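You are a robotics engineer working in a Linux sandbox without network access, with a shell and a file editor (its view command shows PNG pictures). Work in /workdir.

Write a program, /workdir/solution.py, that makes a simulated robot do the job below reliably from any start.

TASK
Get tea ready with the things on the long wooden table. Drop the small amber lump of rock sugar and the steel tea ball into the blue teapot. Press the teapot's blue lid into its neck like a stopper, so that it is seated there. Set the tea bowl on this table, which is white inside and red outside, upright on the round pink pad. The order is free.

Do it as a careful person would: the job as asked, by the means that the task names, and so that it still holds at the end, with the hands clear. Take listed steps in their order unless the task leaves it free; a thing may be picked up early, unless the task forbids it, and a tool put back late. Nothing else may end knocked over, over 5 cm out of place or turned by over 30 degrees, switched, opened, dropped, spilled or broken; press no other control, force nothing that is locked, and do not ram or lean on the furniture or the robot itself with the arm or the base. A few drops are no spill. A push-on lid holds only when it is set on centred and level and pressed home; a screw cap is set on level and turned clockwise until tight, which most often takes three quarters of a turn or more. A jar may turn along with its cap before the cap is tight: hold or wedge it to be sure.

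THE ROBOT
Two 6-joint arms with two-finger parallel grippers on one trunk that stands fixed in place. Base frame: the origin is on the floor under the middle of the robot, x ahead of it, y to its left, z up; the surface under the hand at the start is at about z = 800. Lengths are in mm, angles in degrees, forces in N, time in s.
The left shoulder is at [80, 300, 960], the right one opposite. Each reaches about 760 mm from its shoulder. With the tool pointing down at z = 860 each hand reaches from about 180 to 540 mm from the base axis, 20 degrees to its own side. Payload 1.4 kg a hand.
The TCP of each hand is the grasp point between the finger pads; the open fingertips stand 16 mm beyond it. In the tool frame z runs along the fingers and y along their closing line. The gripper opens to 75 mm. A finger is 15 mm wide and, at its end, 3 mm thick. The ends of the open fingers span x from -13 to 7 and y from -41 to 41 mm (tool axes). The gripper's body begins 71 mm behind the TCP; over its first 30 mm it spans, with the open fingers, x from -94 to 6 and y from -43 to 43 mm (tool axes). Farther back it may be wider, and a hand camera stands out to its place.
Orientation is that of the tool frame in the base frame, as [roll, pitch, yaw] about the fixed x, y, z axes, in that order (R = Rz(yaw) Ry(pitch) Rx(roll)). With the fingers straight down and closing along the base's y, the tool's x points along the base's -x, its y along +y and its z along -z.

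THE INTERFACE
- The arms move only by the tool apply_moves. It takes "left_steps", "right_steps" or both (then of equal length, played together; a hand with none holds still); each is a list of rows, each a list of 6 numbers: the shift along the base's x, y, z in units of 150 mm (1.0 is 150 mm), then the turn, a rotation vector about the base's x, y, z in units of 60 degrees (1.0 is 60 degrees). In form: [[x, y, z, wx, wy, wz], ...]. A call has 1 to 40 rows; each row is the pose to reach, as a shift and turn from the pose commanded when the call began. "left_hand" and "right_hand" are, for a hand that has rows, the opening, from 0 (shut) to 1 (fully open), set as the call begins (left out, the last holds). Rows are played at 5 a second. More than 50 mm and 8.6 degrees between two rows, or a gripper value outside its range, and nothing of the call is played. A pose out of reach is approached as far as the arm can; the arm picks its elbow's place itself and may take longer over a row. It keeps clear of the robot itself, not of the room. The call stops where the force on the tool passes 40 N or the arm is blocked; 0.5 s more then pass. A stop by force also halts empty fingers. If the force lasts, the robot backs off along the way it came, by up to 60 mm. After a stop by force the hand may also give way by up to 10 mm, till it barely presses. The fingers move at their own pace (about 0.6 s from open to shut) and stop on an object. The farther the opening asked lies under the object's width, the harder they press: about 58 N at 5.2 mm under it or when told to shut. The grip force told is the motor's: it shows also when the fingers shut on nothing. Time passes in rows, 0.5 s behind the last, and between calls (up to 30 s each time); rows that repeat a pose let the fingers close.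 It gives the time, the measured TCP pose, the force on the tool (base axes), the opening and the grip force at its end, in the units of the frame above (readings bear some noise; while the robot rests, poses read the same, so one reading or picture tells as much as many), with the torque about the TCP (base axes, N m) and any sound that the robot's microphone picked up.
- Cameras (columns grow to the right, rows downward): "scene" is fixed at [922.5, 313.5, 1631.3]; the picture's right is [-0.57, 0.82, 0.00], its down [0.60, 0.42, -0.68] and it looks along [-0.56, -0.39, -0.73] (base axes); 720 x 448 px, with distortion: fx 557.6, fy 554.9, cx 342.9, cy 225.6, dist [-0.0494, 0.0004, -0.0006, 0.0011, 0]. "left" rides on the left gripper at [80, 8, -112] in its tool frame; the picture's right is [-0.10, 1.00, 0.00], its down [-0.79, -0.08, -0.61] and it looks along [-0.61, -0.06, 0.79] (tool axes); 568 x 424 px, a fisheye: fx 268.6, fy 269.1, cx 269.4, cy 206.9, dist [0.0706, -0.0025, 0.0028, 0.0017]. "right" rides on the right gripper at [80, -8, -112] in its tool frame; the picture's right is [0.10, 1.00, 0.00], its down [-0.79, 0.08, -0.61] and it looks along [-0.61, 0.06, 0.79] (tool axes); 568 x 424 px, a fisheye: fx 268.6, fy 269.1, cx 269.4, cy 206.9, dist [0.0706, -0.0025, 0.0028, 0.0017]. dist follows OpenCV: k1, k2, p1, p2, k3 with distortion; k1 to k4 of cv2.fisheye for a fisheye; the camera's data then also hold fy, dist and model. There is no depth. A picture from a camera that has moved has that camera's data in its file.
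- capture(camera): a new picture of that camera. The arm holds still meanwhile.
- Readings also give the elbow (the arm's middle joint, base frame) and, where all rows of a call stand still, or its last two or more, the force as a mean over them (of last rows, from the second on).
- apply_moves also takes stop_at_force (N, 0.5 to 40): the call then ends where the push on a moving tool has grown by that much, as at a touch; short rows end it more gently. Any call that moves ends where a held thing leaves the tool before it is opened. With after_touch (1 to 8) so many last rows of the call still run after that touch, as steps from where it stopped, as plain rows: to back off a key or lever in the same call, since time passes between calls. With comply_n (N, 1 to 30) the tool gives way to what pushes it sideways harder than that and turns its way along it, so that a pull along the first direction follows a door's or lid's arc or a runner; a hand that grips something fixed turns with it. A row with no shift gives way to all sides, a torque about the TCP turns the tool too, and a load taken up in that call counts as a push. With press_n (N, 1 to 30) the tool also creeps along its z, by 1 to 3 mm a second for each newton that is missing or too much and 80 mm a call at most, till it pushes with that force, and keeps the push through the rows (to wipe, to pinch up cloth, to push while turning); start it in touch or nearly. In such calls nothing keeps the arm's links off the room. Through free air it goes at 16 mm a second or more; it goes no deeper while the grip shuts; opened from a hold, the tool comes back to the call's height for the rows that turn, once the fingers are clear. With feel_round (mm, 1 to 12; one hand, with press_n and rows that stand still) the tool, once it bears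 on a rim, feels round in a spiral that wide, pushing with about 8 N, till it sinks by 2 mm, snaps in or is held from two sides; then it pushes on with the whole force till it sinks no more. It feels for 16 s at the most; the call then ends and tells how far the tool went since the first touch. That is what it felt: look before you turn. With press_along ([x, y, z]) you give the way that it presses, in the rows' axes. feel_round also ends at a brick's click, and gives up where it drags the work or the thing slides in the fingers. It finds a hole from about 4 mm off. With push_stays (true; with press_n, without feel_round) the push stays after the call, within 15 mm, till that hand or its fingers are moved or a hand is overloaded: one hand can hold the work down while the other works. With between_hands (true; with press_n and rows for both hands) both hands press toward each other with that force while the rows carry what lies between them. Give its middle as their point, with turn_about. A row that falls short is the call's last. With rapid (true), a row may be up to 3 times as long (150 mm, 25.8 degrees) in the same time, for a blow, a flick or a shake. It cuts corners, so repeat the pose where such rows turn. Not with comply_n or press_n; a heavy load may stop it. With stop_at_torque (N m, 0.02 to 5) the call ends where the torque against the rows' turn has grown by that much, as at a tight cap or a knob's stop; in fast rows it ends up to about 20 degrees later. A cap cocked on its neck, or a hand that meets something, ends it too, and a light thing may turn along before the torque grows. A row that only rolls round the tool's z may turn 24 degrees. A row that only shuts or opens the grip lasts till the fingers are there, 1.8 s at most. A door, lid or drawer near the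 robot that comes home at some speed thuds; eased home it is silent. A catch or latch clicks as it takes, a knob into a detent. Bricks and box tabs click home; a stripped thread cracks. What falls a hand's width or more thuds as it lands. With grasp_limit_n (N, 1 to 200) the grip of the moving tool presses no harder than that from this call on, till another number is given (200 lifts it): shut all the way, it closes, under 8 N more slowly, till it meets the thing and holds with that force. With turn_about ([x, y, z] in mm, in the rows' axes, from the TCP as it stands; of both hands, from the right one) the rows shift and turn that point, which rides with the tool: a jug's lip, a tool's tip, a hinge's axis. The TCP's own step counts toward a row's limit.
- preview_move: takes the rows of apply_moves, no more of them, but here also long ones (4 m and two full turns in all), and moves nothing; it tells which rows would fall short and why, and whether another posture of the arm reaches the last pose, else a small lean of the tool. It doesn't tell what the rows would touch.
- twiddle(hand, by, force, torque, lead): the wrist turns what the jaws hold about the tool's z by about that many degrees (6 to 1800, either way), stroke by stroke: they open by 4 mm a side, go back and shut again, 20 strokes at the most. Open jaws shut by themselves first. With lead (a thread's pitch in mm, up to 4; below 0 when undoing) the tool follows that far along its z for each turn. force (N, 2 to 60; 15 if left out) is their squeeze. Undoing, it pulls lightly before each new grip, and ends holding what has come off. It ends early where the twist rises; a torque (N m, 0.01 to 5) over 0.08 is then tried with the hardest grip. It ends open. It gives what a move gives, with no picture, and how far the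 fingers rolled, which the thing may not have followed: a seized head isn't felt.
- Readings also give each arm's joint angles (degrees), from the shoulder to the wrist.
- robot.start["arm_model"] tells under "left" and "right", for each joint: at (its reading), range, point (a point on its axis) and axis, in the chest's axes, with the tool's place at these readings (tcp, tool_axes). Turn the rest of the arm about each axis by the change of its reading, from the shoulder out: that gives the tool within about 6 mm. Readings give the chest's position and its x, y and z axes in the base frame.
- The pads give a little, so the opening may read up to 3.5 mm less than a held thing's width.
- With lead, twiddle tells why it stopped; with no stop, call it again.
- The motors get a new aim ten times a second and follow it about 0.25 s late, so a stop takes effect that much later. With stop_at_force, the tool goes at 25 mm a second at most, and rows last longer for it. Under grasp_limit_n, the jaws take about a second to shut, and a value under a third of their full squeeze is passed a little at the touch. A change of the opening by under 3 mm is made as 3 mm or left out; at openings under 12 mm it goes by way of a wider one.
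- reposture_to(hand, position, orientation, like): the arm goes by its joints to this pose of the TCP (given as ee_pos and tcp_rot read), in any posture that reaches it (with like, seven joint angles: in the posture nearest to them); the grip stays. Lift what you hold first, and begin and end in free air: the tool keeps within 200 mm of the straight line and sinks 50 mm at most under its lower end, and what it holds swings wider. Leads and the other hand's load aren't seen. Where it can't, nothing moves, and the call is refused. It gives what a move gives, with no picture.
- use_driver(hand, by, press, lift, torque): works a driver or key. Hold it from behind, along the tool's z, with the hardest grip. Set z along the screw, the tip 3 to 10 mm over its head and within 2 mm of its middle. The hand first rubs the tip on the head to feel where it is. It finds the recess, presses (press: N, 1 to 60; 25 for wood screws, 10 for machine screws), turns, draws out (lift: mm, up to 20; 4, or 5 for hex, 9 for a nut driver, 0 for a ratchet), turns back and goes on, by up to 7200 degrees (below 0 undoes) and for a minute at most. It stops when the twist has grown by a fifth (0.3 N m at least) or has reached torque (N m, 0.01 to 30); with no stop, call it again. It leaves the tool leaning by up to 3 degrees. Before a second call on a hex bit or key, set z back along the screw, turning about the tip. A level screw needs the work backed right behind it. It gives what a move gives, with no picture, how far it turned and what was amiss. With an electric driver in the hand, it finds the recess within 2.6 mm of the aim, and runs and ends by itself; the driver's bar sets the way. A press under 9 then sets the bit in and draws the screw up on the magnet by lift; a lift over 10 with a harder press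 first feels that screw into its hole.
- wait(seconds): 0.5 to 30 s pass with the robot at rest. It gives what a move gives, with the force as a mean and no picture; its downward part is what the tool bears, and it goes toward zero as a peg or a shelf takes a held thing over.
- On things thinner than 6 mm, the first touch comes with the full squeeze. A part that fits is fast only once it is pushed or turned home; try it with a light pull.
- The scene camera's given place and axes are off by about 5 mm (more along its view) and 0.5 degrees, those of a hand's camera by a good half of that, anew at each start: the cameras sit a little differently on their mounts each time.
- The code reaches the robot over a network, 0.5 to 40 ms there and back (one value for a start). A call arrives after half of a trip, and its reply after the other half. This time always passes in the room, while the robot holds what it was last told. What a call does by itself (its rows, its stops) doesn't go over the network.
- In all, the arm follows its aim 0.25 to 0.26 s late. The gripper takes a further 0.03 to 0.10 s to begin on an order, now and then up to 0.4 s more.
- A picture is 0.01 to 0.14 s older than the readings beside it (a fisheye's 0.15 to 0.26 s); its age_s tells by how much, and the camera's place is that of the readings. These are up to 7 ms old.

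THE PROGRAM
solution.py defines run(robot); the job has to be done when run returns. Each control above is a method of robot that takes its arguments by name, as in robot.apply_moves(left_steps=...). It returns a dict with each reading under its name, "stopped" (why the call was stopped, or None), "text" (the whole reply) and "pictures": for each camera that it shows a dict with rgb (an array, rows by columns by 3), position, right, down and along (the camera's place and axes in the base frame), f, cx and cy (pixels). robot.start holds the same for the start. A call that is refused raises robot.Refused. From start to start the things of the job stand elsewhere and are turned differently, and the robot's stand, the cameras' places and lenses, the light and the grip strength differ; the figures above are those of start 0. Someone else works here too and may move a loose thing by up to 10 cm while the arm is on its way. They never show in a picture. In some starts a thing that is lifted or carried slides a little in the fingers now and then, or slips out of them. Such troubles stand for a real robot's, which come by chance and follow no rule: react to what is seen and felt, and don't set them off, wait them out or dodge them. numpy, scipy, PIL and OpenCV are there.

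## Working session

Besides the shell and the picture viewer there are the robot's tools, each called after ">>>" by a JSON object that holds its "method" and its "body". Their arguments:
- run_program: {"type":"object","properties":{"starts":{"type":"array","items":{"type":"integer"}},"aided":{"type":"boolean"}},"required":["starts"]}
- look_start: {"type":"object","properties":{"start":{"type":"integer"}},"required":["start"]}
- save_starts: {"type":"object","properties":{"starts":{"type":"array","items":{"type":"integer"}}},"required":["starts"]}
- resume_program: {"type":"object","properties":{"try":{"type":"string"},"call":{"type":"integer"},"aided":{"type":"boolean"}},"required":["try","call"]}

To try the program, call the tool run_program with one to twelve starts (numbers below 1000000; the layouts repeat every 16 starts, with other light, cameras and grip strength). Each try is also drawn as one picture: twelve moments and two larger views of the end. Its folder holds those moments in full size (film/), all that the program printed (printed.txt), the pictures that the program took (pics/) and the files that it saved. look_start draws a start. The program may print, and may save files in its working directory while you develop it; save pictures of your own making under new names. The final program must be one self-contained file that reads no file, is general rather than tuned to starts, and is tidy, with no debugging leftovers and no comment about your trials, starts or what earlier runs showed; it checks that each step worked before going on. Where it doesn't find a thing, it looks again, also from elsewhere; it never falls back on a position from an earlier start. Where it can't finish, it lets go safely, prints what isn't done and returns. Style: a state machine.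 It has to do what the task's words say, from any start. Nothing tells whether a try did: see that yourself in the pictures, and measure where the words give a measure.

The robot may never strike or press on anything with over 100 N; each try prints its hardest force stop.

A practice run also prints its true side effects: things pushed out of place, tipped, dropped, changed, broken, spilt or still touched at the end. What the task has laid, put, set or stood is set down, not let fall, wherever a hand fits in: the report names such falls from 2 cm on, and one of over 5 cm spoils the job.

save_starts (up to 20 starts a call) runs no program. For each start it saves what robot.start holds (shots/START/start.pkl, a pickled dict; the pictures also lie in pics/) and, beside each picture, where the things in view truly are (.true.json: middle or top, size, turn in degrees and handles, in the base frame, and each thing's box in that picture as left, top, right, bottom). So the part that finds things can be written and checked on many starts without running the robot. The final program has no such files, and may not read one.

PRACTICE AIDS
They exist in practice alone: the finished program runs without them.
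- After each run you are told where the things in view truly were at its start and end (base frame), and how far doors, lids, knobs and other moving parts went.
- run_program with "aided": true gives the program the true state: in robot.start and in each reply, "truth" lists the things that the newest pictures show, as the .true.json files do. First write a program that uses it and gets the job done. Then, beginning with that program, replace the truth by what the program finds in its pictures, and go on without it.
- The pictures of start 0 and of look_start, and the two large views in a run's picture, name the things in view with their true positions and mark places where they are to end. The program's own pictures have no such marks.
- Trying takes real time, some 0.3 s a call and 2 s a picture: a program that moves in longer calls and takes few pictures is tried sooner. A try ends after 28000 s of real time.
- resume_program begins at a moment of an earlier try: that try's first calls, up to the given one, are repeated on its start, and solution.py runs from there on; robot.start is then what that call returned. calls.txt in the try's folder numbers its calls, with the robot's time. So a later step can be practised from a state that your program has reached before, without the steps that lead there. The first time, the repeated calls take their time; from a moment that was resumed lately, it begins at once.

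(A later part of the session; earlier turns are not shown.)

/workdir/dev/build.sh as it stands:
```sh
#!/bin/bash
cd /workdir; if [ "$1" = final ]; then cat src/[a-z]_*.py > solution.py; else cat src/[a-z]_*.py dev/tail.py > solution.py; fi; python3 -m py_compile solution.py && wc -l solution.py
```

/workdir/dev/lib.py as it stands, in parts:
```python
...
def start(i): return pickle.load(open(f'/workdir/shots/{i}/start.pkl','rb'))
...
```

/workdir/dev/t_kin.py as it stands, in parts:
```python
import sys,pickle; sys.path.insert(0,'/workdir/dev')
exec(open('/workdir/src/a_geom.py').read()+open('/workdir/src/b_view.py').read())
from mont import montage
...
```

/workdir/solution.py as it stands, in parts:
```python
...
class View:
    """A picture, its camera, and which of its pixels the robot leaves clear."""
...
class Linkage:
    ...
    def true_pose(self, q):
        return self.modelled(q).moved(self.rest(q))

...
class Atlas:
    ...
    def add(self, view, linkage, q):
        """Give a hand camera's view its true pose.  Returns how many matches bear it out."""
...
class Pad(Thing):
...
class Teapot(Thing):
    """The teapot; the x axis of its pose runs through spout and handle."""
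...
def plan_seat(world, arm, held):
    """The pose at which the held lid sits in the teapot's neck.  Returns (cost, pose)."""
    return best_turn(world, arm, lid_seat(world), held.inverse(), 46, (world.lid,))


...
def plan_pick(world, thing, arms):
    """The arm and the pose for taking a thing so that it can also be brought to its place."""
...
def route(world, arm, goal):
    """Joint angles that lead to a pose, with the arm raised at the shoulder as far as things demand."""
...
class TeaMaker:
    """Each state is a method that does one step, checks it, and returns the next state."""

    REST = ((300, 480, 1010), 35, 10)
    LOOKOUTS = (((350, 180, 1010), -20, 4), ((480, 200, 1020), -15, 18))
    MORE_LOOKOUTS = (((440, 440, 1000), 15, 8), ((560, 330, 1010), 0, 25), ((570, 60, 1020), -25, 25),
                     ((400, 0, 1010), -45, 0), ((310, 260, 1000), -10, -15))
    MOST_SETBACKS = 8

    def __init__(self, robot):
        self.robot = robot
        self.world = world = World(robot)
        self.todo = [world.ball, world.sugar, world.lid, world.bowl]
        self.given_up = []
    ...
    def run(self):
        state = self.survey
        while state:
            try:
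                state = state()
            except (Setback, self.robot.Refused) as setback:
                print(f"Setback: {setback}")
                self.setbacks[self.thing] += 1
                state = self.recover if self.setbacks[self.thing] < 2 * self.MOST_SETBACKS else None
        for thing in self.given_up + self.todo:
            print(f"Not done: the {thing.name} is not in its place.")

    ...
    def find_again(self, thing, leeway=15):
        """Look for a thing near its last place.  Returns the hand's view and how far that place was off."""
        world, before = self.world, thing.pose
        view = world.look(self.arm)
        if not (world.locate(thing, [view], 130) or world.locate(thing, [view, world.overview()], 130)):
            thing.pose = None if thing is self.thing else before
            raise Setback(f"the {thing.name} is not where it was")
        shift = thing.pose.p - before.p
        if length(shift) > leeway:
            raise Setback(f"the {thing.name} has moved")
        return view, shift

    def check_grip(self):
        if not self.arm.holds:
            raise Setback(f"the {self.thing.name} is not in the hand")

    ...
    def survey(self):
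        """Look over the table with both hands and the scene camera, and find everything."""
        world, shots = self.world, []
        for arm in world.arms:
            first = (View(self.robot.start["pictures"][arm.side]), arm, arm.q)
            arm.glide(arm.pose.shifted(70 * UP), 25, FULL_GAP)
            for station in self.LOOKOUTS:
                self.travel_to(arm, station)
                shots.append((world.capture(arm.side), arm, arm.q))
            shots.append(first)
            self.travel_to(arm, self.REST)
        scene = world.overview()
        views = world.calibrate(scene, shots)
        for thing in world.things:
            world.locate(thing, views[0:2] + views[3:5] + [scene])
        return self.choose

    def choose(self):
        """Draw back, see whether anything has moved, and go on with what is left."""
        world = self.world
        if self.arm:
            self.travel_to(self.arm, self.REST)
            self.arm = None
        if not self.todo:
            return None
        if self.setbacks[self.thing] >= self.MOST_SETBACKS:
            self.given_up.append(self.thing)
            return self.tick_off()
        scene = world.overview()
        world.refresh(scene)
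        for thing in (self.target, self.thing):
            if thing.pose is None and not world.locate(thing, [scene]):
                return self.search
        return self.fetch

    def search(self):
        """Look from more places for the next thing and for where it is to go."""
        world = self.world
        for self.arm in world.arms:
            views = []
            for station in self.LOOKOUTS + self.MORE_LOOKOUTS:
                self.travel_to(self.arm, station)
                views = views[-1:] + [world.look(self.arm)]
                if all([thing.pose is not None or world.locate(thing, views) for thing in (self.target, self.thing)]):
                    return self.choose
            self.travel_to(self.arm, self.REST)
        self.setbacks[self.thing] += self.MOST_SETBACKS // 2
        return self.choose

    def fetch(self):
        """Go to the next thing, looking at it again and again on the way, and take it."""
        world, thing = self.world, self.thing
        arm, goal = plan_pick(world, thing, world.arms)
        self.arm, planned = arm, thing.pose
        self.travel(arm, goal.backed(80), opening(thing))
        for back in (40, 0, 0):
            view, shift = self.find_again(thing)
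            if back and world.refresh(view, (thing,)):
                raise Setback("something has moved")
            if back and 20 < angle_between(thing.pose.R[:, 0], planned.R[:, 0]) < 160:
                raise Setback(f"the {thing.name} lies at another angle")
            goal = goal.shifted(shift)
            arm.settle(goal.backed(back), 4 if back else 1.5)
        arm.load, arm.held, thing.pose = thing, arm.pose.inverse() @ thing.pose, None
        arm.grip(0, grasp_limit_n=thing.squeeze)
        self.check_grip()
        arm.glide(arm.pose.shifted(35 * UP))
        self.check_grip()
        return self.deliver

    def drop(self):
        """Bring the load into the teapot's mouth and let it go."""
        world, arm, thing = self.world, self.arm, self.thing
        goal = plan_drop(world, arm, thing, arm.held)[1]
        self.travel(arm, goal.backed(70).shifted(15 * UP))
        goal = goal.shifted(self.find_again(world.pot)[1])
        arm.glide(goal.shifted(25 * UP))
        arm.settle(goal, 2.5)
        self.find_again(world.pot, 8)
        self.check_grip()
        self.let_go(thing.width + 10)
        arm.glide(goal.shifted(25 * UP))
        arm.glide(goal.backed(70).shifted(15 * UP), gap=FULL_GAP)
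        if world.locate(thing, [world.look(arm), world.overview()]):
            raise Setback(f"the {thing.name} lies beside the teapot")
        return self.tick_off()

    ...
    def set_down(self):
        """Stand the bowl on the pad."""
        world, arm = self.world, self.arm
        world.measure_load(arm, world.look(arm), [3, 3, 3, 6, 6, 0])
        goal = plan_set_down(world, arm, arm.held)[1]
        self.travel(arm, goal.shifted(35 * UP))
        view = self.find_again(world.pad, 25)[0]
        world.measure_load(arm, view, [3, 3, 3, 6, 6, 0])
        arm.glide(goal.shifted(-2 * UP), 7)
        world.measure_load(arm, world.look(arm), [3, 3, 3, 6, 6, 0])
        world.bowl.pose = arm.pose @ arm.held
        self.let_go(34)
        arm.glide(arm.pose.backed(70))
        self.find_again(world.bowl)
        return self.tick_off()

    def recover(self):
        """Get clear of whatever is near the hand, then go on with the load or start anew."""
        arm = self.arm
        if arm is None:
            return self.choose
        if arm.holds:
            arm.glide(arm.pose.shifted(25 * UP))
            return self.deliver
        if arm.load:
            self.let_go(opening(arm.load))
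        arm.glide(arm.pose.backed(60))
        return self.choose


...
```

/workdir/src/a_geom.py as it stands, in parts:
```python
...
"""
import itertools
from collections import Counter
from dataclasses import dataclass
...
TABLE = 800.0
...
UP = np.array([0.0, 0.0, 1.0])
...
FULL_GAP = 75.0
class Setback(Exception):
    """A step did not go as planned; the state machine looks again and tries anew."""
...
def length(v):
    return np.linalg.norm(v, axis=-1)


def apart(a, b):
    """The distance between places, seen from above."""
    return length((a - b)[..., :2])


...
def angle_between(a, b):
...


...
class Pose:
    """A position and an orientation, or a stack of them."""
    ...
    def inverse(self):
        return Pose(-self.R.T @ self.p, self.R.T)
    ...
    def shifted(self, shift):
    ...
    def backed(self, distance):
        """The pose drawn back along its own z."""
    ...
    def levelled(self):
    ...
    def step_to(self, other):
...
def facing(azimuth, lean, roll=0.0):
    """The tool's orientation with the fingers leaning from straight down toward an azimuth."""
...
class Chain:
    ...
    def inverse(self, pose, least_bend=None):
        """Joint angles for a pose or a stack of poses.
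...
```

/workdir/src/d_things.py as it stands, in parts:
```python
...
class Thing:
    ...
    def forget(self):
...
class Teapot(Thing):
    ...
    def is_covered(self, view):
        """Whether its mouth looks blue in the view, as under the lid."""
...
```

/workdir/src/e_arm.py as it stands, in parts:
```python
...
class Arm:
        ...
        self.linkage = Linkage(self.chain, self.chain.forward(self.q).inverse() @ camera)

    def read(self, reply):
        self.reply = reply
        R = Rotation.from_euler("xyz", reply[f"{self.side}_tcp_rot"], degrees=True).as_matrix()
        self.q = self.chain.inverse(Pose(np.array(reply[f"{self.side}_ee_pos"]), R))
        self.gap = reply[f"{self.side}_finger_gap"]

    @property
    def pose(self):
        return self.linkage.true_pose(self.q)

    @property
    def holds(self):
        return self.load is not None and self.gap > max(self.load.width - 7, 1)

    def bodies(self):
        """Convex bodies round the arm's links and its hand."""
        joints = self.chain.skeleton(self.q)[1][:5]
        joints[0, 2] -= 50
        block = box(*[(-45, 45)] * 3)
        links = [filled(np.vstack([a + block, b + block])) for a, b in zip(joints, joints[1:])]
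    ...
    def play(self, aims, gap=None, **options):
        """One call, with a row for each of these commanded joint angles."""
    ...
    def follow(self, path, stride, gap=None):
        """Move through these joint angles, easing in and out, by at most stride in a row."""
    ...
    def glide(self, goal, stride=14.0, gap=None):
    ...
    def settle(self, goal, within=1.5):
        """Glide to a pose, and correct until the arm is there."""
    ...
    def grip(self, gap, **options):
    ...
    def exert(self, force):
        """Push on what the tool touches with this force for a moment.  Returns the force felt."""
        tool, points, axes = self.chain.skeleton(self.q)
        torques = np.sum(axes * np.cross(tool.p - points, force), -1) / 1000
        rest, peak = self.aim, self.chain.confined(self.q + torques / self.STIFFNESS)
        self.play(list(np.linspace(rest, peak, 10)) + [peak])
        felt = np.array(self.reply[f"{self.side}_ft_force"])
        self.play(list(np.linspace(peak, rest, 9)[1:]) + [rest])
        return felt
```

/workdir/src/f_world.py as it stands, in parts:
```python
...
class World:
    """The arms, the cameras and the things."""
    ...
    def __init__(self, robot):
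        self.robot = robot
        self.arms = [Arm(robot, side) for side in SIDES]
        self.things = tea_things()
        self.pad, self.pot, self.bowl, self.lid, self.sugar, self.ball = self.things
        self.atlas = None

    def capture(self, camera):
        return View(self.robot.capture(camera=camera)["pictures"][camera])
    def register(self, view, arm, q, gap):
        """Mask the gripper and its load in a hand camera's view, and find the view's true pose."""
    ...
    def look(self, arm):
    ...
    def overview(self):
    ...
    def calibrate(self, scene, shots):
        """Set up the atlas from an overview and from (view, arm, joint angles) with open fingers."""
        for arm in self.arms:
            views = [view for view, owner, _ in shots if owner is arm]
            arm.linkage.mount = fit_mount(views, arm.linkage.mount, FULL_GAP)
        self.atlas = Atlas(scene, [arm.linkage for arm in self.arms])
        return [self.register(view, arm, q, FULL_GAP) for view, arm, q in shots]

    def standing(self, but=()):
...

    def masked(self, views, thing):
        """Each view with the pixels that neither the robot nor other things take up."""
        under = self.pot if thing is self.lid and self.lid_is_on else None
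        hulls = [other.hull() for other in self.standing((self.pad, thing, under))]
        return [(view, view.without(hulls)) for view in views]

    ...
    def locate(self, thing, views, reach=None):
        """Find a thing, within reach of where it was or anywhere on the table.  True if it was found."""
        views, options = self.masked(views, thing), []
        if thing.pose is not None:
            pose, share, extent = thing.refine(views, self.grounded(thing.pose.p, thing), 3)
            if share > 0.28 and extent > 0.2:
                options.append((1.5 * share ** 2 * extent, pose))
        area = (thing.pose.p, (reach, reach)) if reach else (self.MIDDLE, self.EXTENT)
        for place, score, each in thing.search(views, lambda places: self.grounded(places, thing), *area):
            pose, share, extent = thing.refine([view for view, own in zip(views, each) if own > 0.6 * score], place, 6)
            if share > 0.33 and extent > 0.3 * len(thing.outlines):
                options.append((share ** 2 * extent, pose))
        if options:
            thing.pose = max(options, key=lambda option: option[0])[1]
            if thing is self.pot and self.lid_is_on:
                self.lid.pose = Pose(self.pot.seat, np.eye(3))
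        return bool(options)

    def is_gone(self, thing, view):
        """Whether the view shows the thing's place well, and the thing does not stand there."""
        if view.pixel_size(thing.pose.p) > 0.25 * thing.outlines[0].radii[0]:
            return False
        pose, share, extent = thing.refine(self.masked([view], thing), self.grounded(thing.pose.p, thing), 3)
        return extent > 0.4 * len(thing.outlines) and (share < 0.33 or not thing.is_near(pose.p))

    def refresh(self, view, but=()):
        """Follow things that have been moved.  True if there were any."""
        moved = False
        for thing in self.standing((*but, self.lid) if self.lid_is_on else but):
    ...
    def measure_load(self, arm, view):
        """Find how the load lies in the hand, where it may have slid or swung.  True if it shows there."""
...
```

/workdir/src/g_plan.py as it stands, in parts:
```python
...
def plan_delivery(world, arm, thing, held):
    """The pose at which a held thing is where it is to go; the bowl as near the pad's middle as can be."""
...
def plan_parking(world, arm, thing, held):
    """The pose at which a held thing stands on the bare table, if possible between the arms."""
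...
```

```bash
cd /workdir && cat > src/h_machine.py <<'E'
# ---------------------------------------------------------------------------------------------
# The state machine
# ---------------------------------------------------------------------------------------------

class TeaMaker:
    """Each state is a method that does one step, checks it, and returns the next state.

    survey -> choose -> (search) -> fetch -> carry -> drop | seat -> press | set_down | park -> choose
    A setback in any state leads to recover.
    """

    # Stations of the left hand (point, azimuth, lean); the right hand's are their mirror images.
    REST = ((300, 480, 1010), 35, 10)
    LOOKOUTS = (((350, 180, 1010), -20, 4), ((480, 200, 1020), -15, 18))
    MORE_LOOKOUTS = (((440, 440, 1000), 15, 8), ((560, 330, 1010), 0, 25), ((570, 60, 1020), -25, 25),
                     ((400, 0, 1010), -45, 0), ((310, 260, 1000), -10, -15))
    MOST_SETBACKS = 10
    MOST_DELIVERIES = 4
    PRESS = 30.0

    def __init__(self, robot):
        self.robot = robot
        self.world = world = World(robot)
        self.jobs = {world.ball: "in the teapot", world.sugar: "in the teapot",
                     world.lid: "seated in the teapot's neck", world.bowl: "upright on the pad"}
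        self.done = set()
        self.setbacks = Counter()
        self.deliveries = 0
        self.thing = self.arm = self.goal = None

    def run(self):
        state = self.survey
        while state and self.setbacks[self.thing] < 2 * self.MOST_SETBACKS:
            try:
                state = state()
            except (Setback, self.robot.Refused) as setback:
                print(f"Setback: {setback}")
                self.setbacks[self.thing] += 1
                state = self.recover
        for thing, place in self.jobs.items():
            if thing not in self.done:
                print(f"Not done: the {thing.name} is not known to be {place}.")

    # Helpers

    @property
    def target(self):
        return self.world.pad if self.thing is self.world.bowl else self.world.pot

    def next_thing(self):
        """The thing to deal with next: the lid waits for the teapot's filling, a stubborn thing for the others."""
        world = self.world
        left = [thing for thing in self.jobs if thing not in self.done and self.setbacks[thing] < self.MOST_SETBACKS]
        if world.lid in left and (world.ball in left or world.sugar in left):
            left.remove(world.lid)
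        return min(left, key=lambda thing: self.setbacks[thing] // 3, default=None)

    def travel(self, arm, goal, gap=None):
        arm.follow(route(self.world, arm, goal), 28 if arm.load else 40, gap)

    def travel_to(self, arm, station):
        point, azimuth, lean = station
        self.travel(arm, Pose(arm.mirror * point, facing(azimuth * arm.mirror[1], lean)), FULL_GAP)

    def find_again(self, thing, leeway=15):
        """Look for a thing near its last place.  Returns the hand's view and how far that place was off."""
        world, before = self.world, thing.pose
        view = world.look(self.arm)
        if not (world.locate(thing, [view], 130) and apart(thing.pose.p, before.p) < leeway):
            thing.pose = before
            if not world.locate(thing, [view, world.overview()], 130):
                raise Setback(f"the {thing.name} is not where it was")
            if apart(thing.pose.p, before.p) > leeway:
                raise Setback(f"the {thing.name} has moved")
        return view, thing.pose.p - before.p

    def check_grip(self):
        if not self.arm.holds:
            raise Setback(f"the {self.thing.name} is not in the hand")

    def check_load(self, view, place, aside, above, tilt):
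        """Measure the load in the view; it must stand on this place to within these limits."""
        self.check_grip()
        self.world.measure_load(self.arm, view)
        pose = self.arm.load_pose
        if apart(pose.p, place) > aside or pose.p[2] - place[2] > above or angle_between(pose.R[:, 2], UP) > tilt:
            raise Setback(f"the {self.thing.name} does not sit right")

    def level_at(self, place):
        """The tool's pose at which the load, turned as it is, stands upright at this place."""
        return Pose(place, self.arm.load_pose.levelled().R) @ self.arm.held.inverse()

    def let_go(self, gap):
        self.arm.grip(gap)
        self.arm.load = None

    def leave_standing(self):
        """Let go of the load where it stands, and draw back."""
        arm, thing = self.arm, self.thing
        thing.pose, thing.found = Pose(arm.load_pose.p, arm.load_pose.levelled().R), True
        self.let_go(thing.opening)
        arm.glide(arm.pose.backed(70))

    def stand(self, place):
        """Lower the load onto a place until it rests there, and leave it."""
        arm = self.arm
        arm.settle(self.level_at(place).shifted(12 * UP), 2.5)
        arm.glide(self.level_at(place).shifted(-2 * UP), 6)
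        self.check_load(self.world.look(arm), place, 20, 6, 15)
        self.leave_standing()
        self.find_again(self.thing)

    # States

    def survey(self):
        """Look over the table with both hands and the scene camera, and find everything."""
        world, shots = self.world, []
        for arm in world.arms:
            arm.glide(Pose(np.r_[arm.pose.p[:2], max(arm.pose.p[2], TABLE + 155)], arm.pose.R), 25, FULL_GAP)
            for station in self.LOOKOUTS:
                self.travel_to(arm, station)
                shots.append((world.capture(arm.side), arm, arm.q))
            self.travel_to(arm, self.REST)
        scene = world.overview()
        views = world.calibrate(scene, shots)
        for thing in world.things:
            world.locate(thing, views + [scene])
        return self.choose

    def choose(self):
        """Draw back, see whether anything has moved, and go on with what is left."""
        world = self.world
        if self.arm:
            self.travel_to(self.arm, self.REST)
            self.arm = None
        scene = world.overview()
        world.refresh(scene)
        if world.bowl in self.done and not world.bowl_is_on_pad:
            self.done.remove(world.bowl)
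        self.thing = self.next_thing()
        if self.thing is None:
            return None
        return self.fetch if world.find((self.target, self.thing), [scene]) else self.search

    def search(self):
        """Look from more places for the next thing and for where it is to go."""
        world = self.world
        for self.arm in world.arms:
            views = []
            for station in self.LOOKOUTS + self.MORE_LOOKOUTS:
                self.travel_to(self.arm, station)
                views = views[-1:] + [world.look(self.arm)]
                if world.find((self.target, self.thing), views):
                    return self.choose
            self.travel_to(self.arm, self.REST)
        self.setbacks[self.thing] += self.MOST_SETBACKS // 3
        raise Setback(f"the {(self.thing if self.target.found else self.target).name} is nowhere to be seen")

    def fetch(self):
        """Go to the thing, looking at it again and again on the way, and take it."""
        world, thing, planned = self.world, self.thing, self.thing.pose
        arm, goal = plan_pick(world, thing)
        self.arm, self.deliveries = arm, 0
        self.travel(arm, goal.backed(80), thing.opening)
        for back in (40, 0, 0):
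            view, shift = self.find_again(thing)
            if back and world.refresh(view, (thing,)):
                raise Setback("something has moved")
            if back and 20 < angle_between(thing.pose.R[:, 0], planned.R[:, 0]) < 160:
                raise Setback(f"the {thing.name} lies at another angle")
            goal = goal.shifted(shift)
            arm.settle(goal.backed(back), 4 if back else 1.5)
        arm.load, arm.held = thing, arm.pose.inverse() @ thing.pose
        thing.forget()
        arm.grip(0, grasp_limit_n=thing.squeeze)
        self.check_grip()
        arm.glide(arm.pose.shifted(35 * UP))
        self.check_grip()
        return self.carry

    def carry(self):
        """Plan the way on: to the load's place, or to the table if this hand does not get it there."""
        world, arm, thing = self.world, self.arm, self.thing
        world.measure_load(arm, world.look(arm))
        self.deliveries += 1
        self.goal = plan_delivery(world, arm, thing, arm.held)[1]
        if self.goal is None or self.deliveries > self.MOST_DELIVERIES:
            return self.park
        return {world.lid: self.seat, world.bowl: self.set_down}.get(thing, self.drop)

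    def drop(self):
        """Bring the load into the teapot's mouth and let it go."""
        world, arm, thing = self.world, self.arm, self.thing
        self.travel(arm, self.goal.backed(70).shifted(15 * UP))
        goal = self.goal.shifted(self.find_again(world.pot)[1])
        arm.glide(goal.shifted(25 * UP))
        arm.settle(goal, 2.5)
        self.find_again(world.pot, 8)
        self.check_grip()
        self.let_go(thing.width + 10)
        arm.glide(goal.shifted(25 * UP))
        arm.glide(goal.backed(70).shifted(15 * UP), gap=FULL_GAP)
        return self.confirm_drop

    def confirm_drop(self):
        """What has left the hand over the teapot's mouth is inside, unless it shows on the table."""
        view = self.world.look(self.arm)
        self.travel_to(self.arm, self.REST)
        self.arm = None
        if self.world.locate(self.thing, [view, self.world.overview()]):
            raise Setback(f"the {self.thing.name} lies beside the teapot")
        self.done.add(self.thing)
        return self.choose

    def seat(self):
        """Set the lid into the teapot's neck, centred and level."""
        world, arm = self.world, self.arm
        self.travel(arm, self.goal.backed(60).shifted(15 * UP))
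        for above in (28, 14, 14):
            world.measure_load(arm, self.find_again(world.pot)[0])
            self.check_grip()
            arm.settle(self.level_at(world.pot.seat).shifted(above * UP), 1.0)
        arm.glide(self.level_at(world.pot.seat).shifted(-2 * UP), 5)
        self.check_load(self.find_again(world.pot)[0], world.pot.seat, 7, 7, 7)
        return self.press

    def press(self):
        """Press the lid home, and see that it stays there."""
        world, arm = self.world, self.arm
        force = self.PRESS
        for _ in range(3):
            felt = arm.exert(1.1 * force * (0.25 * arm.pose.R[:, 2] * [1, 1, 0] - UP))[2]
            if felt > 0.9 * self.PRESS:
                break
            force = min(force * self.PRESS / max(felt, 1), 1.3 * self.PRESS)
        if felt < 0.6 * self.PRESS:
            raise Setback("the lid could not be pressed firmly")
        self.check_load(world.look(arm), world.pot.seat, 10, 8, 10)
        self.leave_standing()
        if not (world.pot.is_covered(world.look(arm)) or world.pot.is_covered(world.overview())):
            world.lid.forget()
            raise Setback("the lid is not on the teapot")
        self.done.add(world.lid)
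        return self.choose

    def set_down(self):
        """Stand the bowl on the pad."""
        world, arm = self.world, self.arm
        self.travel(arm, self.goal.shifted(35 * UP))
        world.measure_load(arm, self.find_again(world.pad, 25)[0])
        self.stand((self.goal @ arm.held).p * [1, 1, 0] + (TABLE + Pad.TOP) * UP)
        if not world.bowl_is_on_pad:
            raise Setback("the tea bowl is not on the pad")
        self.done.add(world.bowl)
        return self.choose

    def park(self):
        """Stand the load on a free part of the table, from where either hand can take it anew."""
        world, arm = self.world, self.arm
        goal = plan_parking(world, arm, self.thing, arm.held)[1]
        if goal is None:
            raise Setback(f"there is no free place for the {self.thing.name}")
        place = (goal @ arm.held).p
        self.travel(arm, goal.shifted(35 * UP))
        self.stand(place)
        self.setbacks[self.thing] += 1
        return self.choose

    def recover(self):
        """Get clear of whatever is near the hand, then go on with the load or start anew."""
        world, arm, thing = self.world, self.arm, self.thing
        if arm is None:
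            return self.choose if world.atlas else self.survey
        if arm.holds:
            arm.glide(arm.pose.shifted(min(25, max(TABLE + 230 - arm.pose.p[2], 1)) * UP))
            return self.carry
        over_mouth = arm.load in (world.ball, world.sugar) and apart(arm.load_pose.p, world.pot.pose.p) < Teapot.MOUTH
        if arm.load:
            self.let_go(thing.width + 10)
        arm.glide(arm.pose.backed(60).shifted(25 * UP * over_mouth))
        return self.confirm_drop if over_mouth else self.choose


def run(robot):
    TeaMaker(robot).run()
E
python3 - <<'E'
p='/workdir/src/e_arm.py'; s=open(p).read()
s=s.replace('''    @property
    def holds(self):''','''    @property
    def load_pose(self):
        return self.pose @ self.held

    @property
    def holds(self):''')
s=s.replace('''        self.play(list(np.linspace(rest, peak, 10)) + [peak])
        felt = np.array(self.reply[f"{self.side}_ft_force"])
        self.play(list(np.linspace(peak, rest, 9)[1:]) + [rest])
''','''        with contextlib.suppress(Setback):
            self.play(list(np.linspace(rest, peak, 10)) + [peak])
        felt = np.array(self.reply[f"{self.side}_ft_force"])
        self.play(list(np.linspace(self.aim, rest, 9)[1:]) + [rest])
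''').replace('''        """Push on what the tool touches with this force for a moment.  Returns the force felt."""''','''        """Push on what the tool touches with this force for a moment, or till the arm stops.

        Returns the force felt.
        """''')
open(p,'w').write(s)
p='/workdir/src/a_geom.py'; s=open(p).read()
s=s.replace('import itertools\n','import contextlib\nimport itertools\n')
open(p,'w').write(s)
p='/workdir/src/f_world.py'; s=open(p).read()
s=s.replace('''        self.atlas = None

''','''        self.first_shots = [(View(robot.start["pictures"][arm.side]), arm, arm.q) for arm in self.arms]
        self.atlas = None

''',1)
s=s.replace('''        """Set up the atlas from an overview and from (view, arm, joint angles) with open fingers."""
        for arm in self.arms:
            views = [view for view, owner, _ in shots if owner is arm]
''','''        """Set up the atlas from an overview and from (view, arm, joint angles) with open fingers."""
        for arm in self.arms:
            views = [view for view, owner, _ in shots + self.first_shots if owner is arm]
''')
s=s.replace('''        return [self.register(view, arm, q, FULL_GAP) for view, arm, q in shots]
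''','''        views = [self.register(view, arm, q, FULL_GAP) for view, arm, q in shots + self.first_shots]
        return views[:len(shots)]
''')
s=s.replace('''    def masked(self, views, thing):''','''    @property
    def bowl_is_on_pad(self):
        return apart(self.bowl.pose.p, self.pad.pose.p) < Pad.RADIUS - 45

    def masked(self, views, thing):''')
s=s.replace('''                self.lid.pose = Pose(self.pot.seat, np.eye(3))
        return bool(options)
''','''                self.lid.pose = Pose(self.pot.seat, np.eye(3))
        thing.found = bool(options)
        return thing.found

    def find(self, things, views):
        """Look for those of the things that are missing.  True if none is missing any more."""
        for thing in things:
            if not thing.found and thing is self.lid and self.pot.found and self.pot.is_covered(views[-1]):
                thing.pose, thing.found = Pose(self.pot.seat, np.eye(3)), True
            elif not thing.found:
                self.locate(thing, views)
        return all(thing.found for thing in things)
''')
open(p,'w').write(s)
E
cat > dev/tail.py <<'E'

# ---- dev only ----
import pickle as _pk, traceback as _tb, time as _time
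np.set_printoptions(suppress=True,linewidth=200,precision=1)
import builtins as _b
_T=[]
def print(*a):
    l=' '.join(str(x) for x in a); _T.append(l)
    if _LIVE[0]: _b.print(l)
    elif not l.startswith((' ','#')): _b.print(_n(),l.replace('; the commanded pose is now the measured one','')[:150])
_LIVE=[False]
def _strip(o):
    o=dict(o)
    if 'pictures' in o: o['pictures']={c:{k:v for k,v in p.items() if k!='rgb'} for c,p in o['pictures'].items()}
    return o
class Rec:
    def __init__(s,robot):
        s.r=robot; s.log=[('start',{},_strip(robot.start))]; s.start=robot.start; s.Refused=robot.Refused
    def __getattr__(s,n):
        f=getattr(s.r,n)
        def g(**k):
            o=f(**k); s.log.append((n,k,_strip(o)))
            extra=[l[:260] for l in o.get('text','').split('\n') if l.strip() and not l.startswith(('left_','right_','time','chest','stops so far')) and 'joints allow' not in l and not l.startswith('stopped in row')]
            if n!='capture' and (o.get('stopped') or extra): print('  #%d'%(len(s.log)-1),'!!',o.get('stopped'),extra)
            return o
        return g
_R=[None]
def _n(): return '#%d'%(len(_R[0].log)-1)
def _wrap(cls,name,post=None,pre=None):
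    if not hasattr(cls,name): return
    f=getattr(cls,name)
    def g(self,*a,**k):
        c=pre(self,*a,**k) if pre else None
        r=f(self,*a,**k)
        if post: post(self,r,c,*a,**k)
        return r
    g.__name__=name; setattr(cls,name,g)
for _s in ('survey','choose','fetch','carry','drop','confirm_drop','seat','set_down','recover','search','press','park'):
    _wrap(TeaMaker,_s,pre=lambda self,*a,_s=_s,**k: print(_n(),'STATE',_s,self.thing and self.thing.name))
_last={'c':[]}
_wrap(Thing,'search',post=lambda self,r,c,*a,**k: _last.update(peaks=r))
_wrap(Thing,'fit',post=lambda self,r,c,*a,**k: _last.update(fit=r[1:]))
for _c in (Lump,Thing): _wrap(_c,'refine',post=lambda self,r,c,*a,**k: _last['c'].append(r))
def _loc(self,r,c,t,views,*a,**k):
    sc=([None] if c is not None else [])+[p[1] for p in _last['peaks']]
    print('  ',_n(),'locate',t.name,len(views),r,t.pose.p if r else '',(t.pose.p-c.p) if r and c is not None else '',
          ' '.join('(%s %.2f %.1f%s)'%('K' if p is None else '%.2f'%p,f[1],f[2],'' if r and length(f[0].p-t.pose.p)<5 else ' @%d,%d'%tuple(f[0].p[:2])) for p,f in zip(sc,_last['c']) if f[1]>.25 or not r or p is None))
_wrap(World,'locate',pre=lambda self,t,*a,**k: (_last.update(c=[]),t.pose)[1],post=_loc)
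_wrap(World,'measure_load',pre=lambda self,arm,*a,**k: arm.held,post=lambda self,r,c,arm,*a,**k: print('  ',_n(),'load',r,c.step_to(arm.held),'at',(arm.pose@arm.held).p,'tilt %.1f'%angle_between((arm.pose@arm.held).R[:,2],UP),'fit %.2f %.2f'%_last['fit']))
_wrap(Atlas,'add',pre=lambda self,v,l,q: l.true_pose(q)@l.mount,post=lambda self,r,c,v,l,q: print('  ',_n(),'look',r,c.step_to(v.pose)) if r<60 or length(c.step_to(v.pose)[:3])>3 else None)
_wrap(Arm,'grip',post=lambda self,r,c,g,**k: print('  ',_n(),'grip',self.side,g,'->',self.gap,self.reply[self.side+'_finger_force'],self.pose.p,'lean %.0f'%angle_between(self.pose.R[:,2],-UP)))
_wrap(Arm,'settle',post=lambda self,r,c,g,*a,**k: print('  ',_n(),'settled',self.pose.step_to(g)) if length(self.pose.step_to(g)[:3])>2.5 else None)
_wrap(Arm,'exert',pre=lambda self,f:self.pose,post=lambda self,r,c,f: print('  ',_n(),'exert',f,'felt',r,'moved',c.step_to(self.pose)))
_wrap(Teapot,'is_covered',post=lambda self,r,c,v: print('  ',_n(),'covered',r))
def run(robot):
    _LIVE[0]=type(robot).__name__=='Replay'; _R[0]=Rec(robot); _R.append(TeaMaker(_R[0]))
    try: _R[-1].run()
    finally:
        print('END calls',len(_R[0].log),'cpu %.0f'%_time.process_time())
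        if type(robot).__name__!='Replay': _pk.dump(_R[0].log,open('log.pkl','wb')); open('trace.txt','w').write('\n'.join(_T)+'\n')
E
dev/build.sh; python3 -m pyflakes solution.py 2>/dev/null | head
```

```text
1545 solution.py
```

>>> {"method": "run_program", "body": {"starts": [2,4,6,8], "aided": true}}

```text
start 2: the program ran to its end; ended at 212 s after 120 calls; force stops 0; side effects: none; picture: runs/018_start2/film.png
truly, at the start (base frame, mm): rock sugar lump middle [438.0, 73.0, 808.0], turned 68.0 degrees; teapot middle [466.0, -118.0, 858.0], turned -96.0 degrees; filled tea ball middle [292.0, 78.0, 832.0], turned 172.0 degrees; teapot lid middle [571.0, -446.0, 827.0], turned -96.0 degrees; tea bowl middle [318.0, -95.0, 827.0], turned 86.0 degrees; quilted pot pad middle [740.0, -215.0, 807.0]
truly, at the end (base frame, mm): teapot middle [466.0, -117.0, 858.0], turned -96.0 degrees; teapot lid middle [467.0, -112.0, 931.0], turned -56.0 degrees; tea bowl middle [731.0, -219.0, 842.0], turned 32.0 degrees; quilted pot pad middle [740.0, -215.0, 807.0]
#120 END calls 121 cpu 45

start 4: the program ran to its end; ended at 1397 s after 679 calls; force stops 0; side effects: none; picture: runs/018_start4/film.png
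truly, at the start (base frame, mm): rock sugar lump middle [656.0, 36.0, 808.0], turned 118.0 degrees; teapot middle [520.0, -254.0, 858.0], turned 90.0 degrees; filled tea ball middle [424.0, -67.0, 832.0], turned 21.0 degrees; teapot lid middle [416.0, -463.0, 827.0], turned -119.0 degrees; tea bowl middle [390.0, -258.0, 827.0], turned 90.0 degrees; quilted pot pad middle [790.0, -265.0, 807.0]
truly, at the end (base frame, mm): teapot middle [521.0, -254.0, 858.0], turned 90.0 degrees; teapot lid middle [379.0, -1.0, 827.0], turned -48.0 degrees; tea bowl middle [752.0, -265.0, 842.0], turned 107.0 degrees; quilted pot pad middle [790.0, -265.0, 807.0]
#34 Setback: the tea ball lies beside the teapot
#38 Setback: the tea ball is not where it was
#67 Setback: the tea ball is not where it was
#111 Setback: the sugar lies beside the teapot
#115 Setback: the sugar is not where it was
#165 Setback: the tea ball is not where it was
#190 Setback: the tea ball is not where it was
#215 Setback: the tea ball is not where it was
#240 Setback: the sugar is not where it was
#265 Setback: the sugar is not where it was
#290 Setback: the sugar is not where it was
#315 Setback: the tea ball is not where it was
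#340 Setback: the tea ball is not where it was
#365 Setback: the tea ball is not where it was
#390 Setback: the sugar is not where it was
#415 Setback: the sugar is not where it was
#440 Setback: the sugar is not where it was
#465 Setback: the tea ball is not where it was
#490 Setback: the sugar is not where it was
#524 Setback: the right arm has stopped: stopped in row 1 (right hand): the arm was blocked
#549 Setback: the lid could not be pressed firmly
#590 Setback: the lid does not sit right
#600 Setback: the lid does not sit right
#643 Setback: the lid does not sit right
#650 Setback: the lid does not sit right
#668 Setback: the lid does not sit right
#679 Not done: the tea ball is not known to be in the teapot.
#679 Not done: the sugar is not known to be in the teapot.
#679 Not done: the lid is not known to be seated in the teapot's neck.
#679 END calls 680 cpu 393

start 6: the program ran to its end; ended at 238 s after 137 calls; force stops 0; side effects: none; picture: runs/018_start6/film.png
truly, at the start (base frame, mm): rock sugar lump middle [595.0, 346.0, 808.0], turned -85.0 degrees; teapot middle [435.0, 153.0, 858.0], turned 96.0 degrees; filled tea ball middle [478.0, 320.0, 832.0], turned -176.0 degrees; teapot lid middle [400.0, -214.0, 827.0], turned 36.0 degrees; tea bowl middle [290.0, 125.0, 827.0], turned 90.0 degrees; quilted pot pad middle [690.0, 35.0, 807.0]
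truly, at the end (base frame, mm): teapot middle [435.0, 152.0, 858.0], turned 96.0 degrees; teapot lid middle [437.0, 147.0, 931.0], turned 66.0 degrees; tea bowl middle [696.0, 29.0, 842.0], turned 144.0 degrees; quilted pot pad middle [690.0, 35.0, 807.0]
#17 Setback: the tea ball has moved
#137 END calls 138 cpu 48

start 8: the program ran to its end; ended at 237 s after 136 calls; force stops 0; side effects: none; picture: runs/018_start8/film.png
truly, at the start (base frame, mm): rock sugar lump middle [559.0, 279.0, 808.0], turned -59.0 degrees; teapot middle [470.0, 75.0, 858.0], turned 90.0 degrees; filled tea ball middle [453.0, 267.0, 832.0], turned 100.0 degrees; teapot lid middle [446.0, -112.0, 827.0], turned 163.0 degrees; tea bowl middle [328.0, 91.0, 827.0], turned 100.0 degrees; quilted pot pad middle [740.0, 85.0, 807.0]
truly, at the end (base frame, mm): teapot middle [470.0, 74.0, 858.0], turned 90.0 degrees; teapot lid middle [472.0, 69.0, 931.0], turned 157.0 degrees; tea bowl middle [717.0, 90.0, 842.0], turned 109.0 degrees; quilted pot pad middle [740.0, 85.0, 807.0]
#17 Setback: the tea ball has moved
#36 Setback: no free way for the left hand
#136 END calls 137 cpu 47
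```

```bash
cd /workdir && sed -n '1,60p' runs/018_start4/trace.txt | cut -c1-200; echo ...; grep -n -A70 "^#51[0-9] STATE\|^#50[0-9] STATE fetch lid" runs/018_start4/trace.txt | cut -c1-200 | sed -n 1,75p; echo; sed -n '/#17/,/#40/p' runs/018_start8/trace.txt | cut -c1-200
```

```text
#0 STATE survey None
   #13 locate pad 5 True [ 788.6 -267.7  799. ]  (0.76 0.55 2.8)
   #13 locate teapot 5 True [ 520.2 -259.5  800.9]  (0.48 0.61 9.9)
   #13 locate tea bowl 5 True [ 390.6 -258.7  800. ]  (0.86 0.93 2.5)
   #13 locate lid 5 True [ 416.  -463.8  800.9]  (0.84 0.68 3.0)
   #13 locate sugar 5 True [659.3  33.9 800.3]  (0.83 0.76 3.5)
   #13 locate tea ball 5 True [425.7 -68.2 798.6]  (0.64 0.63 4.9)
#13 STATE choose None
#14 STATE fetch tea ball
   #16 locate tea ball 1 True [424.7 -68.6 800.3] [-1.  -0.3  1.7] (K 0.65 1.0) (0.67 0.70 1.0)
   #18 locate tea ball 1 True [425.2 -69.3 800. ] [ 0.5 -0.7 -0.3] (K 0.48 1.0) (0.67 0.55 1.0)
   #20 locate tea ball 1 True [425.7 -68.5 800.3] [0.5 0.7 0.3] (K 0.60 1.0) (0.65 0.50 1.0)
   #21 grip right 0 -> 38.6 15.7 [421.3 -70.2 818.8] lean 8
#22 STATE carry tea ball
   #23 load True [-5.9  0.2 -1.8  4.1 -5.1 -0.5] at [427.2 -66.7 829.1] tilt 5.8 fit 0.79 0.57
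#23 STATE drop tea ball
   #25 locate teapot 1 True [ 520.4 -260.5  799.7] [ 0.1 -1.  -1.1] (K 0.69 2.5) (0.41 0.71 2.5)
   #28 locate teapot 1 True [ 520.  -260.3  800.6] [-0.3  0.2  0.9] (K 0.57 1.8) (0.48 0.56 1.8)
  #29 !! None ['heard: thud']
   #29 grip right 52 -> 51.6 0.1 [ 514.8 -262.9  932.2] lean 20
#31 STATE confirm_drop tea ball
   #34 locate tea ball 2 True [645.7 524.3 800.3]  (0.33 0.68 0.7)
Setback: the tea ball lies beside the teapot
#34 STATE recover tea ball
#34 STATE choose tea ball
#35 STATE fetch tea ball
   #37 look 0 [-0.  -0.1  0.   0.   0.  -0. ]
   #37 locate tea ball 1 False   (K 0.00 1.0 @645,524)
   #38 locate tea ball 2 False   (K 0.00 1.0 @645,524)
Setback: the tea ball is not where it was
#38 STATE recover tea ball
#39 STATE choose tea ball
   #41 locate tea ball 1 False   (K 0.00 0.0 @645,524)
#41 STATE search tea ball
   #43 locate tea ball 1 False   (K 0.27 1.0 @647,520)
   #45 locate tea ball 2 False   (K 0.09 2.0 @644,522)
   #47 locate tea ball 2 False   (K 0.07 2.0 @640,527)
   #49 locate tea ball 2 False   (K 0.00 2.0 @645,524)
   #51 locate tea ball 2 False   (K 0.00 1.0 @645,524)
   #53 locate tea ball 2 False   (K 0.00 0.0 @645,524)
   #55 locate tea ball 2 False   (K 0.08 1.0 @646,531)
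   #58 locate tea ball 1 False   (K 0.00 0.0 @645,524)
   #60 locate tea ball 2 False   (K 0.27 1.0 @647,523)
   #62 locate tea ball 2 True [649.  521.1 799.3] [ 3.3 -3.3 -1. ] (K 0.33 1.0)
#62 STATE choose tea ball
#64 STATE fetch tea ball
   #66 locate tea ball 1 False   (K 0.00 1.0 @648,520)
   #67 locate tea ball 2 False   (K 0.00 1.0 @648,520)
Setback: the tea ball is not where it was
#67 STATE recover tea ball
#68 STATE choose tea ball
#70 STATE fetch sugar
   #72 locate sugar 1 True [657.7  33.6 799.8] [-1.7 -0.3 -0.5] (K 0.50 1.0) (0.77 0.50 1.0)
   #74 locate sugar 1 True [658.2  33.2 798.5] [ 0.5 -0.4 -1.4] (K 0.63 1.0) (0.83 0.63 1.0)
   #76 locate sugar 1 True [658.9  32.5 798.7] [ 0.7 -0.8  0.2] (K 0.75 1.0) (0.83 0.75 1.0) (0.78 0.65 1.0) (0.77 0.85 1.0 @654,37)
   #77 grip left 0 -> 17.3 5.7 [654.3  37.2 815.9] lean 48
#78 STATE carry sugar
   #79 load True [-0.2 -1.5 -0.1  0.4  1.4 -0.5] at [654.9  32.  822.9] tilt 2.8 fit 0.88 0.42
#79 STATE park sugar
   #84 look 49 [-1.1  1.5 -2.4  0.4  0.1 -0. ]
...

   #17 locate tea ball 2 True [452.7 216.3 799.4] [ -6.3 -53.2  -0.8] (K 0.03 2.0 @460,269) (0.56 0.72 2.0)
Setback: the tea ball has moved
#17 STATE recover tea ball
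#18 STATE choose tea ball
#20 STATE fetch tea ball
   #22 locate tea ball 1 True [452.8 215.9 800.5] [ 0.1 -0.4  1. ] (K 0.72 1.0) (0.48 0.73 1.0)
   #24 locate tea ball 1 True [453.2 216.3 799.5] [ 0.4  0.4 -1. ] (K 0.55 1.0) (0.52 0.67 1.0)
   #30 locate tea ball 1 True [453.2 217.1 798.6] [-0.   0.8 -0.8] (K 0.70 1.0) (0.45 0.67 1.0)
   #34 grip left 0 -> 38.8 17.4 [452.4 215.2 822.3] lean 8
#35 STATE carry tea ball
   #36 load True [ 1.1 -3.5  0.1  9.7  4.5  1.4] at [453.7 215.8 831.2] tilt 10.5 fit 0.88 0.57
#36 STATE drop tea ball
Setback: no free way for the left hand
#36 STATE recover tea ball
#37 STATE carry tea ball
   #38 load True [-0.9 -0.8  0.6  1.3 -0.9  0.2] at [454.1 216.9 856.1] tilt 11.5 fit 0.77 0.58
#38 STATE drop tea ball
   #41 locate teapot 1 True [474.6  73.3 800.1] [-0.5  0.4 -0.7] (K 0.66 2.2)
   #46 locate teapot 1 True [474.4  73.4 800.3] [-0.2  0.1  0.2] (K 0.44 1.6) (0.60 0.46 1.6)
   #47 grip left 52 -> 51.8 0.0 [468.9  76.4 922.1] lean 20
#49 STATE confirm_drop tea ball
   #52 locate tea ball 2 False   
#52 STATE choose tea ball
#53 STATE fetch sugar
   #55 locate sugar 1 True [563.2 282.  799.8] [-1.8  0.2 -0.3] (K 0.78 1.0) (0.83 0.78 1.0)
   #57 locate sugar 1 True [562.4 282.3 800.4] [-0.7  0.2  0.5] (K 0.77 1.0) (0.83 0.77 1.0)
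   #60 locate sugar 1 True [562.1 282.7 800.8] [-0.3  0.4  0.4] (K 0.82 1.0) (0.83 0.82 1.0)
   #62 grip left 0 -> 17.4 5.2 [561.4 282.3 819.6] lean 16
#63 STATE carry sugar
   #64 load True [ 0.2 -0.4  2.  -0.6  3.8  0.1] at [559.7 281.  826.8] tilt 4.4 fit 0.73 0.50
#64 STATE drop sugar
   #66 locate teapot 1 True [473.9  73.3 800. ] [-0.5 -0.1 -0.4] (K 0.66 2.2)
   #69 locate teapot 1 True [473.1  73.5 800.6] [-0.8  0.2  0.7] (K 0.53 2.0) (0.52 0.58 2.0)
   #70 grip left 29 -> 29.1 0.1 [470.6  74.4 920.3] lean 20
#72 STATE confirm_drop sugar
   #75 locate sugar 2 False   
#75 STATE choose sugar
#76 STATE fetch lid
   #78 locate lid 1 True [ 449.9 -110.4  800. ] [-1.9  0.3 -1.5] (K 0.52 1.0) (0.77 0.57 1.0)
   #80 locate lid 1 True [ 449.3 -109.8  801.1] [-0.6  0.5  1. ] (K 0.50 1.0) (0.71 0.48 1.0) (0.45 0.38 0.6 @542,8)
   #82 locate lid 1 True [ 449.5 -109.6  800.7] [ 0.2  0.2 -0.4] (K 0.42 0.9) (0.67 0.45 0.9) (0.46 0.35 0.6 @548,20)
   #83 grip left 0 -> 20.8 51.6 [ 447.  -110.   845.9] lean 28
#84 STATE carry lid
   #85 load True [-0.9 -1.4  0.7  0.3 -2.8 -0.1] at [ 451.2 -112.5  829.5] tilt 2.5 fit 0.80 0.85
#85 STATE seat lid
   #87 locate teapot 1 True [475.5  72.6 800.3] [ 2.4 -1.  -0.3] (K 0.68 1.3) (0.45 0.55 0.5 @517,46)
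   #87 load True [-0.7 -0.6  0.   1.4 -0.3 -0.7] at [452.7  81.8 973.2] tilt 1.4 fit 0.75 0.85
   #93 locate teapot 1 True [474.2  73.  799.7] [-1.3  0.4 -0.7] (K 0.65 1.2) (0.61 0.42 0.5 @516,48)
   #93 load True [ 0.3 -0.4 -1.4  0.1  0.4 -0. ] at [474.6  74.9 933.4] tilt 0.5 fit 0.68 0.83
   #99 locate teapot 1 True [474.3  72.8 800.1] [ 0.1 -0.2  0.5] (K 0.54 0.9) (0.61 0.44 0.5 @523,48)
   #99 load True [-1.  -0.3  0.5  0.3 -1.2 -0.2] at [474.9  72.8 918.4] tilt 1.3 fit 0.66 0.83
   #103 locate teapot 1 True [474.4  72.8 800.1] [ 0.  -0.1 -0. ] (K 0.55 0.9)
   #103 load True [-0.1  0.1 -0.6  0.2  0.5 -0.1] at [477.   70.4 906.4] tilt 0.2 fit 0.78 0.83
#103 STATE press lid
   #105 exert [  3.1  -1.5 -33. ] felt [-5.2  1.9 28.1] moved [-1.1  0.9 -1.5  0.1  0.2  0. ]
   #106 load True [-3.  -0.4  0.9  0.   0.7  0. ] at [478.1  69.6 905.3] tilt 0.8 fit 0.60 0.83
   #107 grip left 48 -> 48.4 0.1 [473.   73.  948.1] lean 25
   #109 covered True
#109 STATE choose lid
#111 STATE fetch tea bowl
   #113 look 39 [-0.4  2.  -2.1  0.6  0.2  0.2]
   #113 locate tea bowl 1 True [330.4  92.  800.8] [-2.7 -0.9  0.1] (K 0.82 0.7) (0.64 0.85 0.7) (0.48 0.61 0.5 @445,-7)
   #116 look 32 [-0.7  0.4 -0.3  0.1  0.1 -0. ]
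   #116 locate tea bowl 1 True [330.6  91.9 800.6] [ 0.2 -0.1 -0.2] (K 0.75 0.5) (0.55 0.75 0.5)
   #122 look 17 [-0.4  0.9 -0.  -0.1  0.  -0. ]
   #122 locate tea bowl 1 True [329.   92.8 801.6] [-1.6  0.9  1. ] (K 0.58 0.4) (0.55 0.48 0.5) (0.45 0.33 0.2 @225,203)
   #124 grip left 0 -> 5.6 31.0 [280.6  73.5 847.1] lean 45
#125 STATE carry tea bowl
   #126 look 27 [-0.1 -0.1 -0.5  0.2  0.1  0. ]
   #126 load True [ 0.9 -3.7  4.9  0.3 -0.1 -0.3] at [323.1  93.7 826.7] tilt 1.5 fit 0.88 0.72
#126 STATE set_down tea bowl
   #128 locate pad 1 True [737.4  89.7 799.4] [-3.8  3.2 -0.1] (K 0.41 0.4) (0.63 0.48 0.3 @731,95) (0.47 0.32 0.4 @754,81)
   #128 load True [-0.3  0.4  1.   0.  -0.1 -0.1] at [709.3  91.2 843. ] tilt 0.8 fit 0.93 0.72
   #131 load True [-0.1  0.2  0.  -0.  -0.  -0. ] at [719.2  94.  816.9] tilt 1.1 fit 0.88 0.72
   #132 grip left 32 -> 32.2 0.1 [672.1  69.6 863.6] lean 46
   #134 locate tea bowl 1 True [718.9  94.  815.3] [-0.3 -0.  -1.6] (K 0.42 1.0) (0.62 0.40 1.0)
#134 STATE choose tea bowl
END calls 137 cpu 47
```

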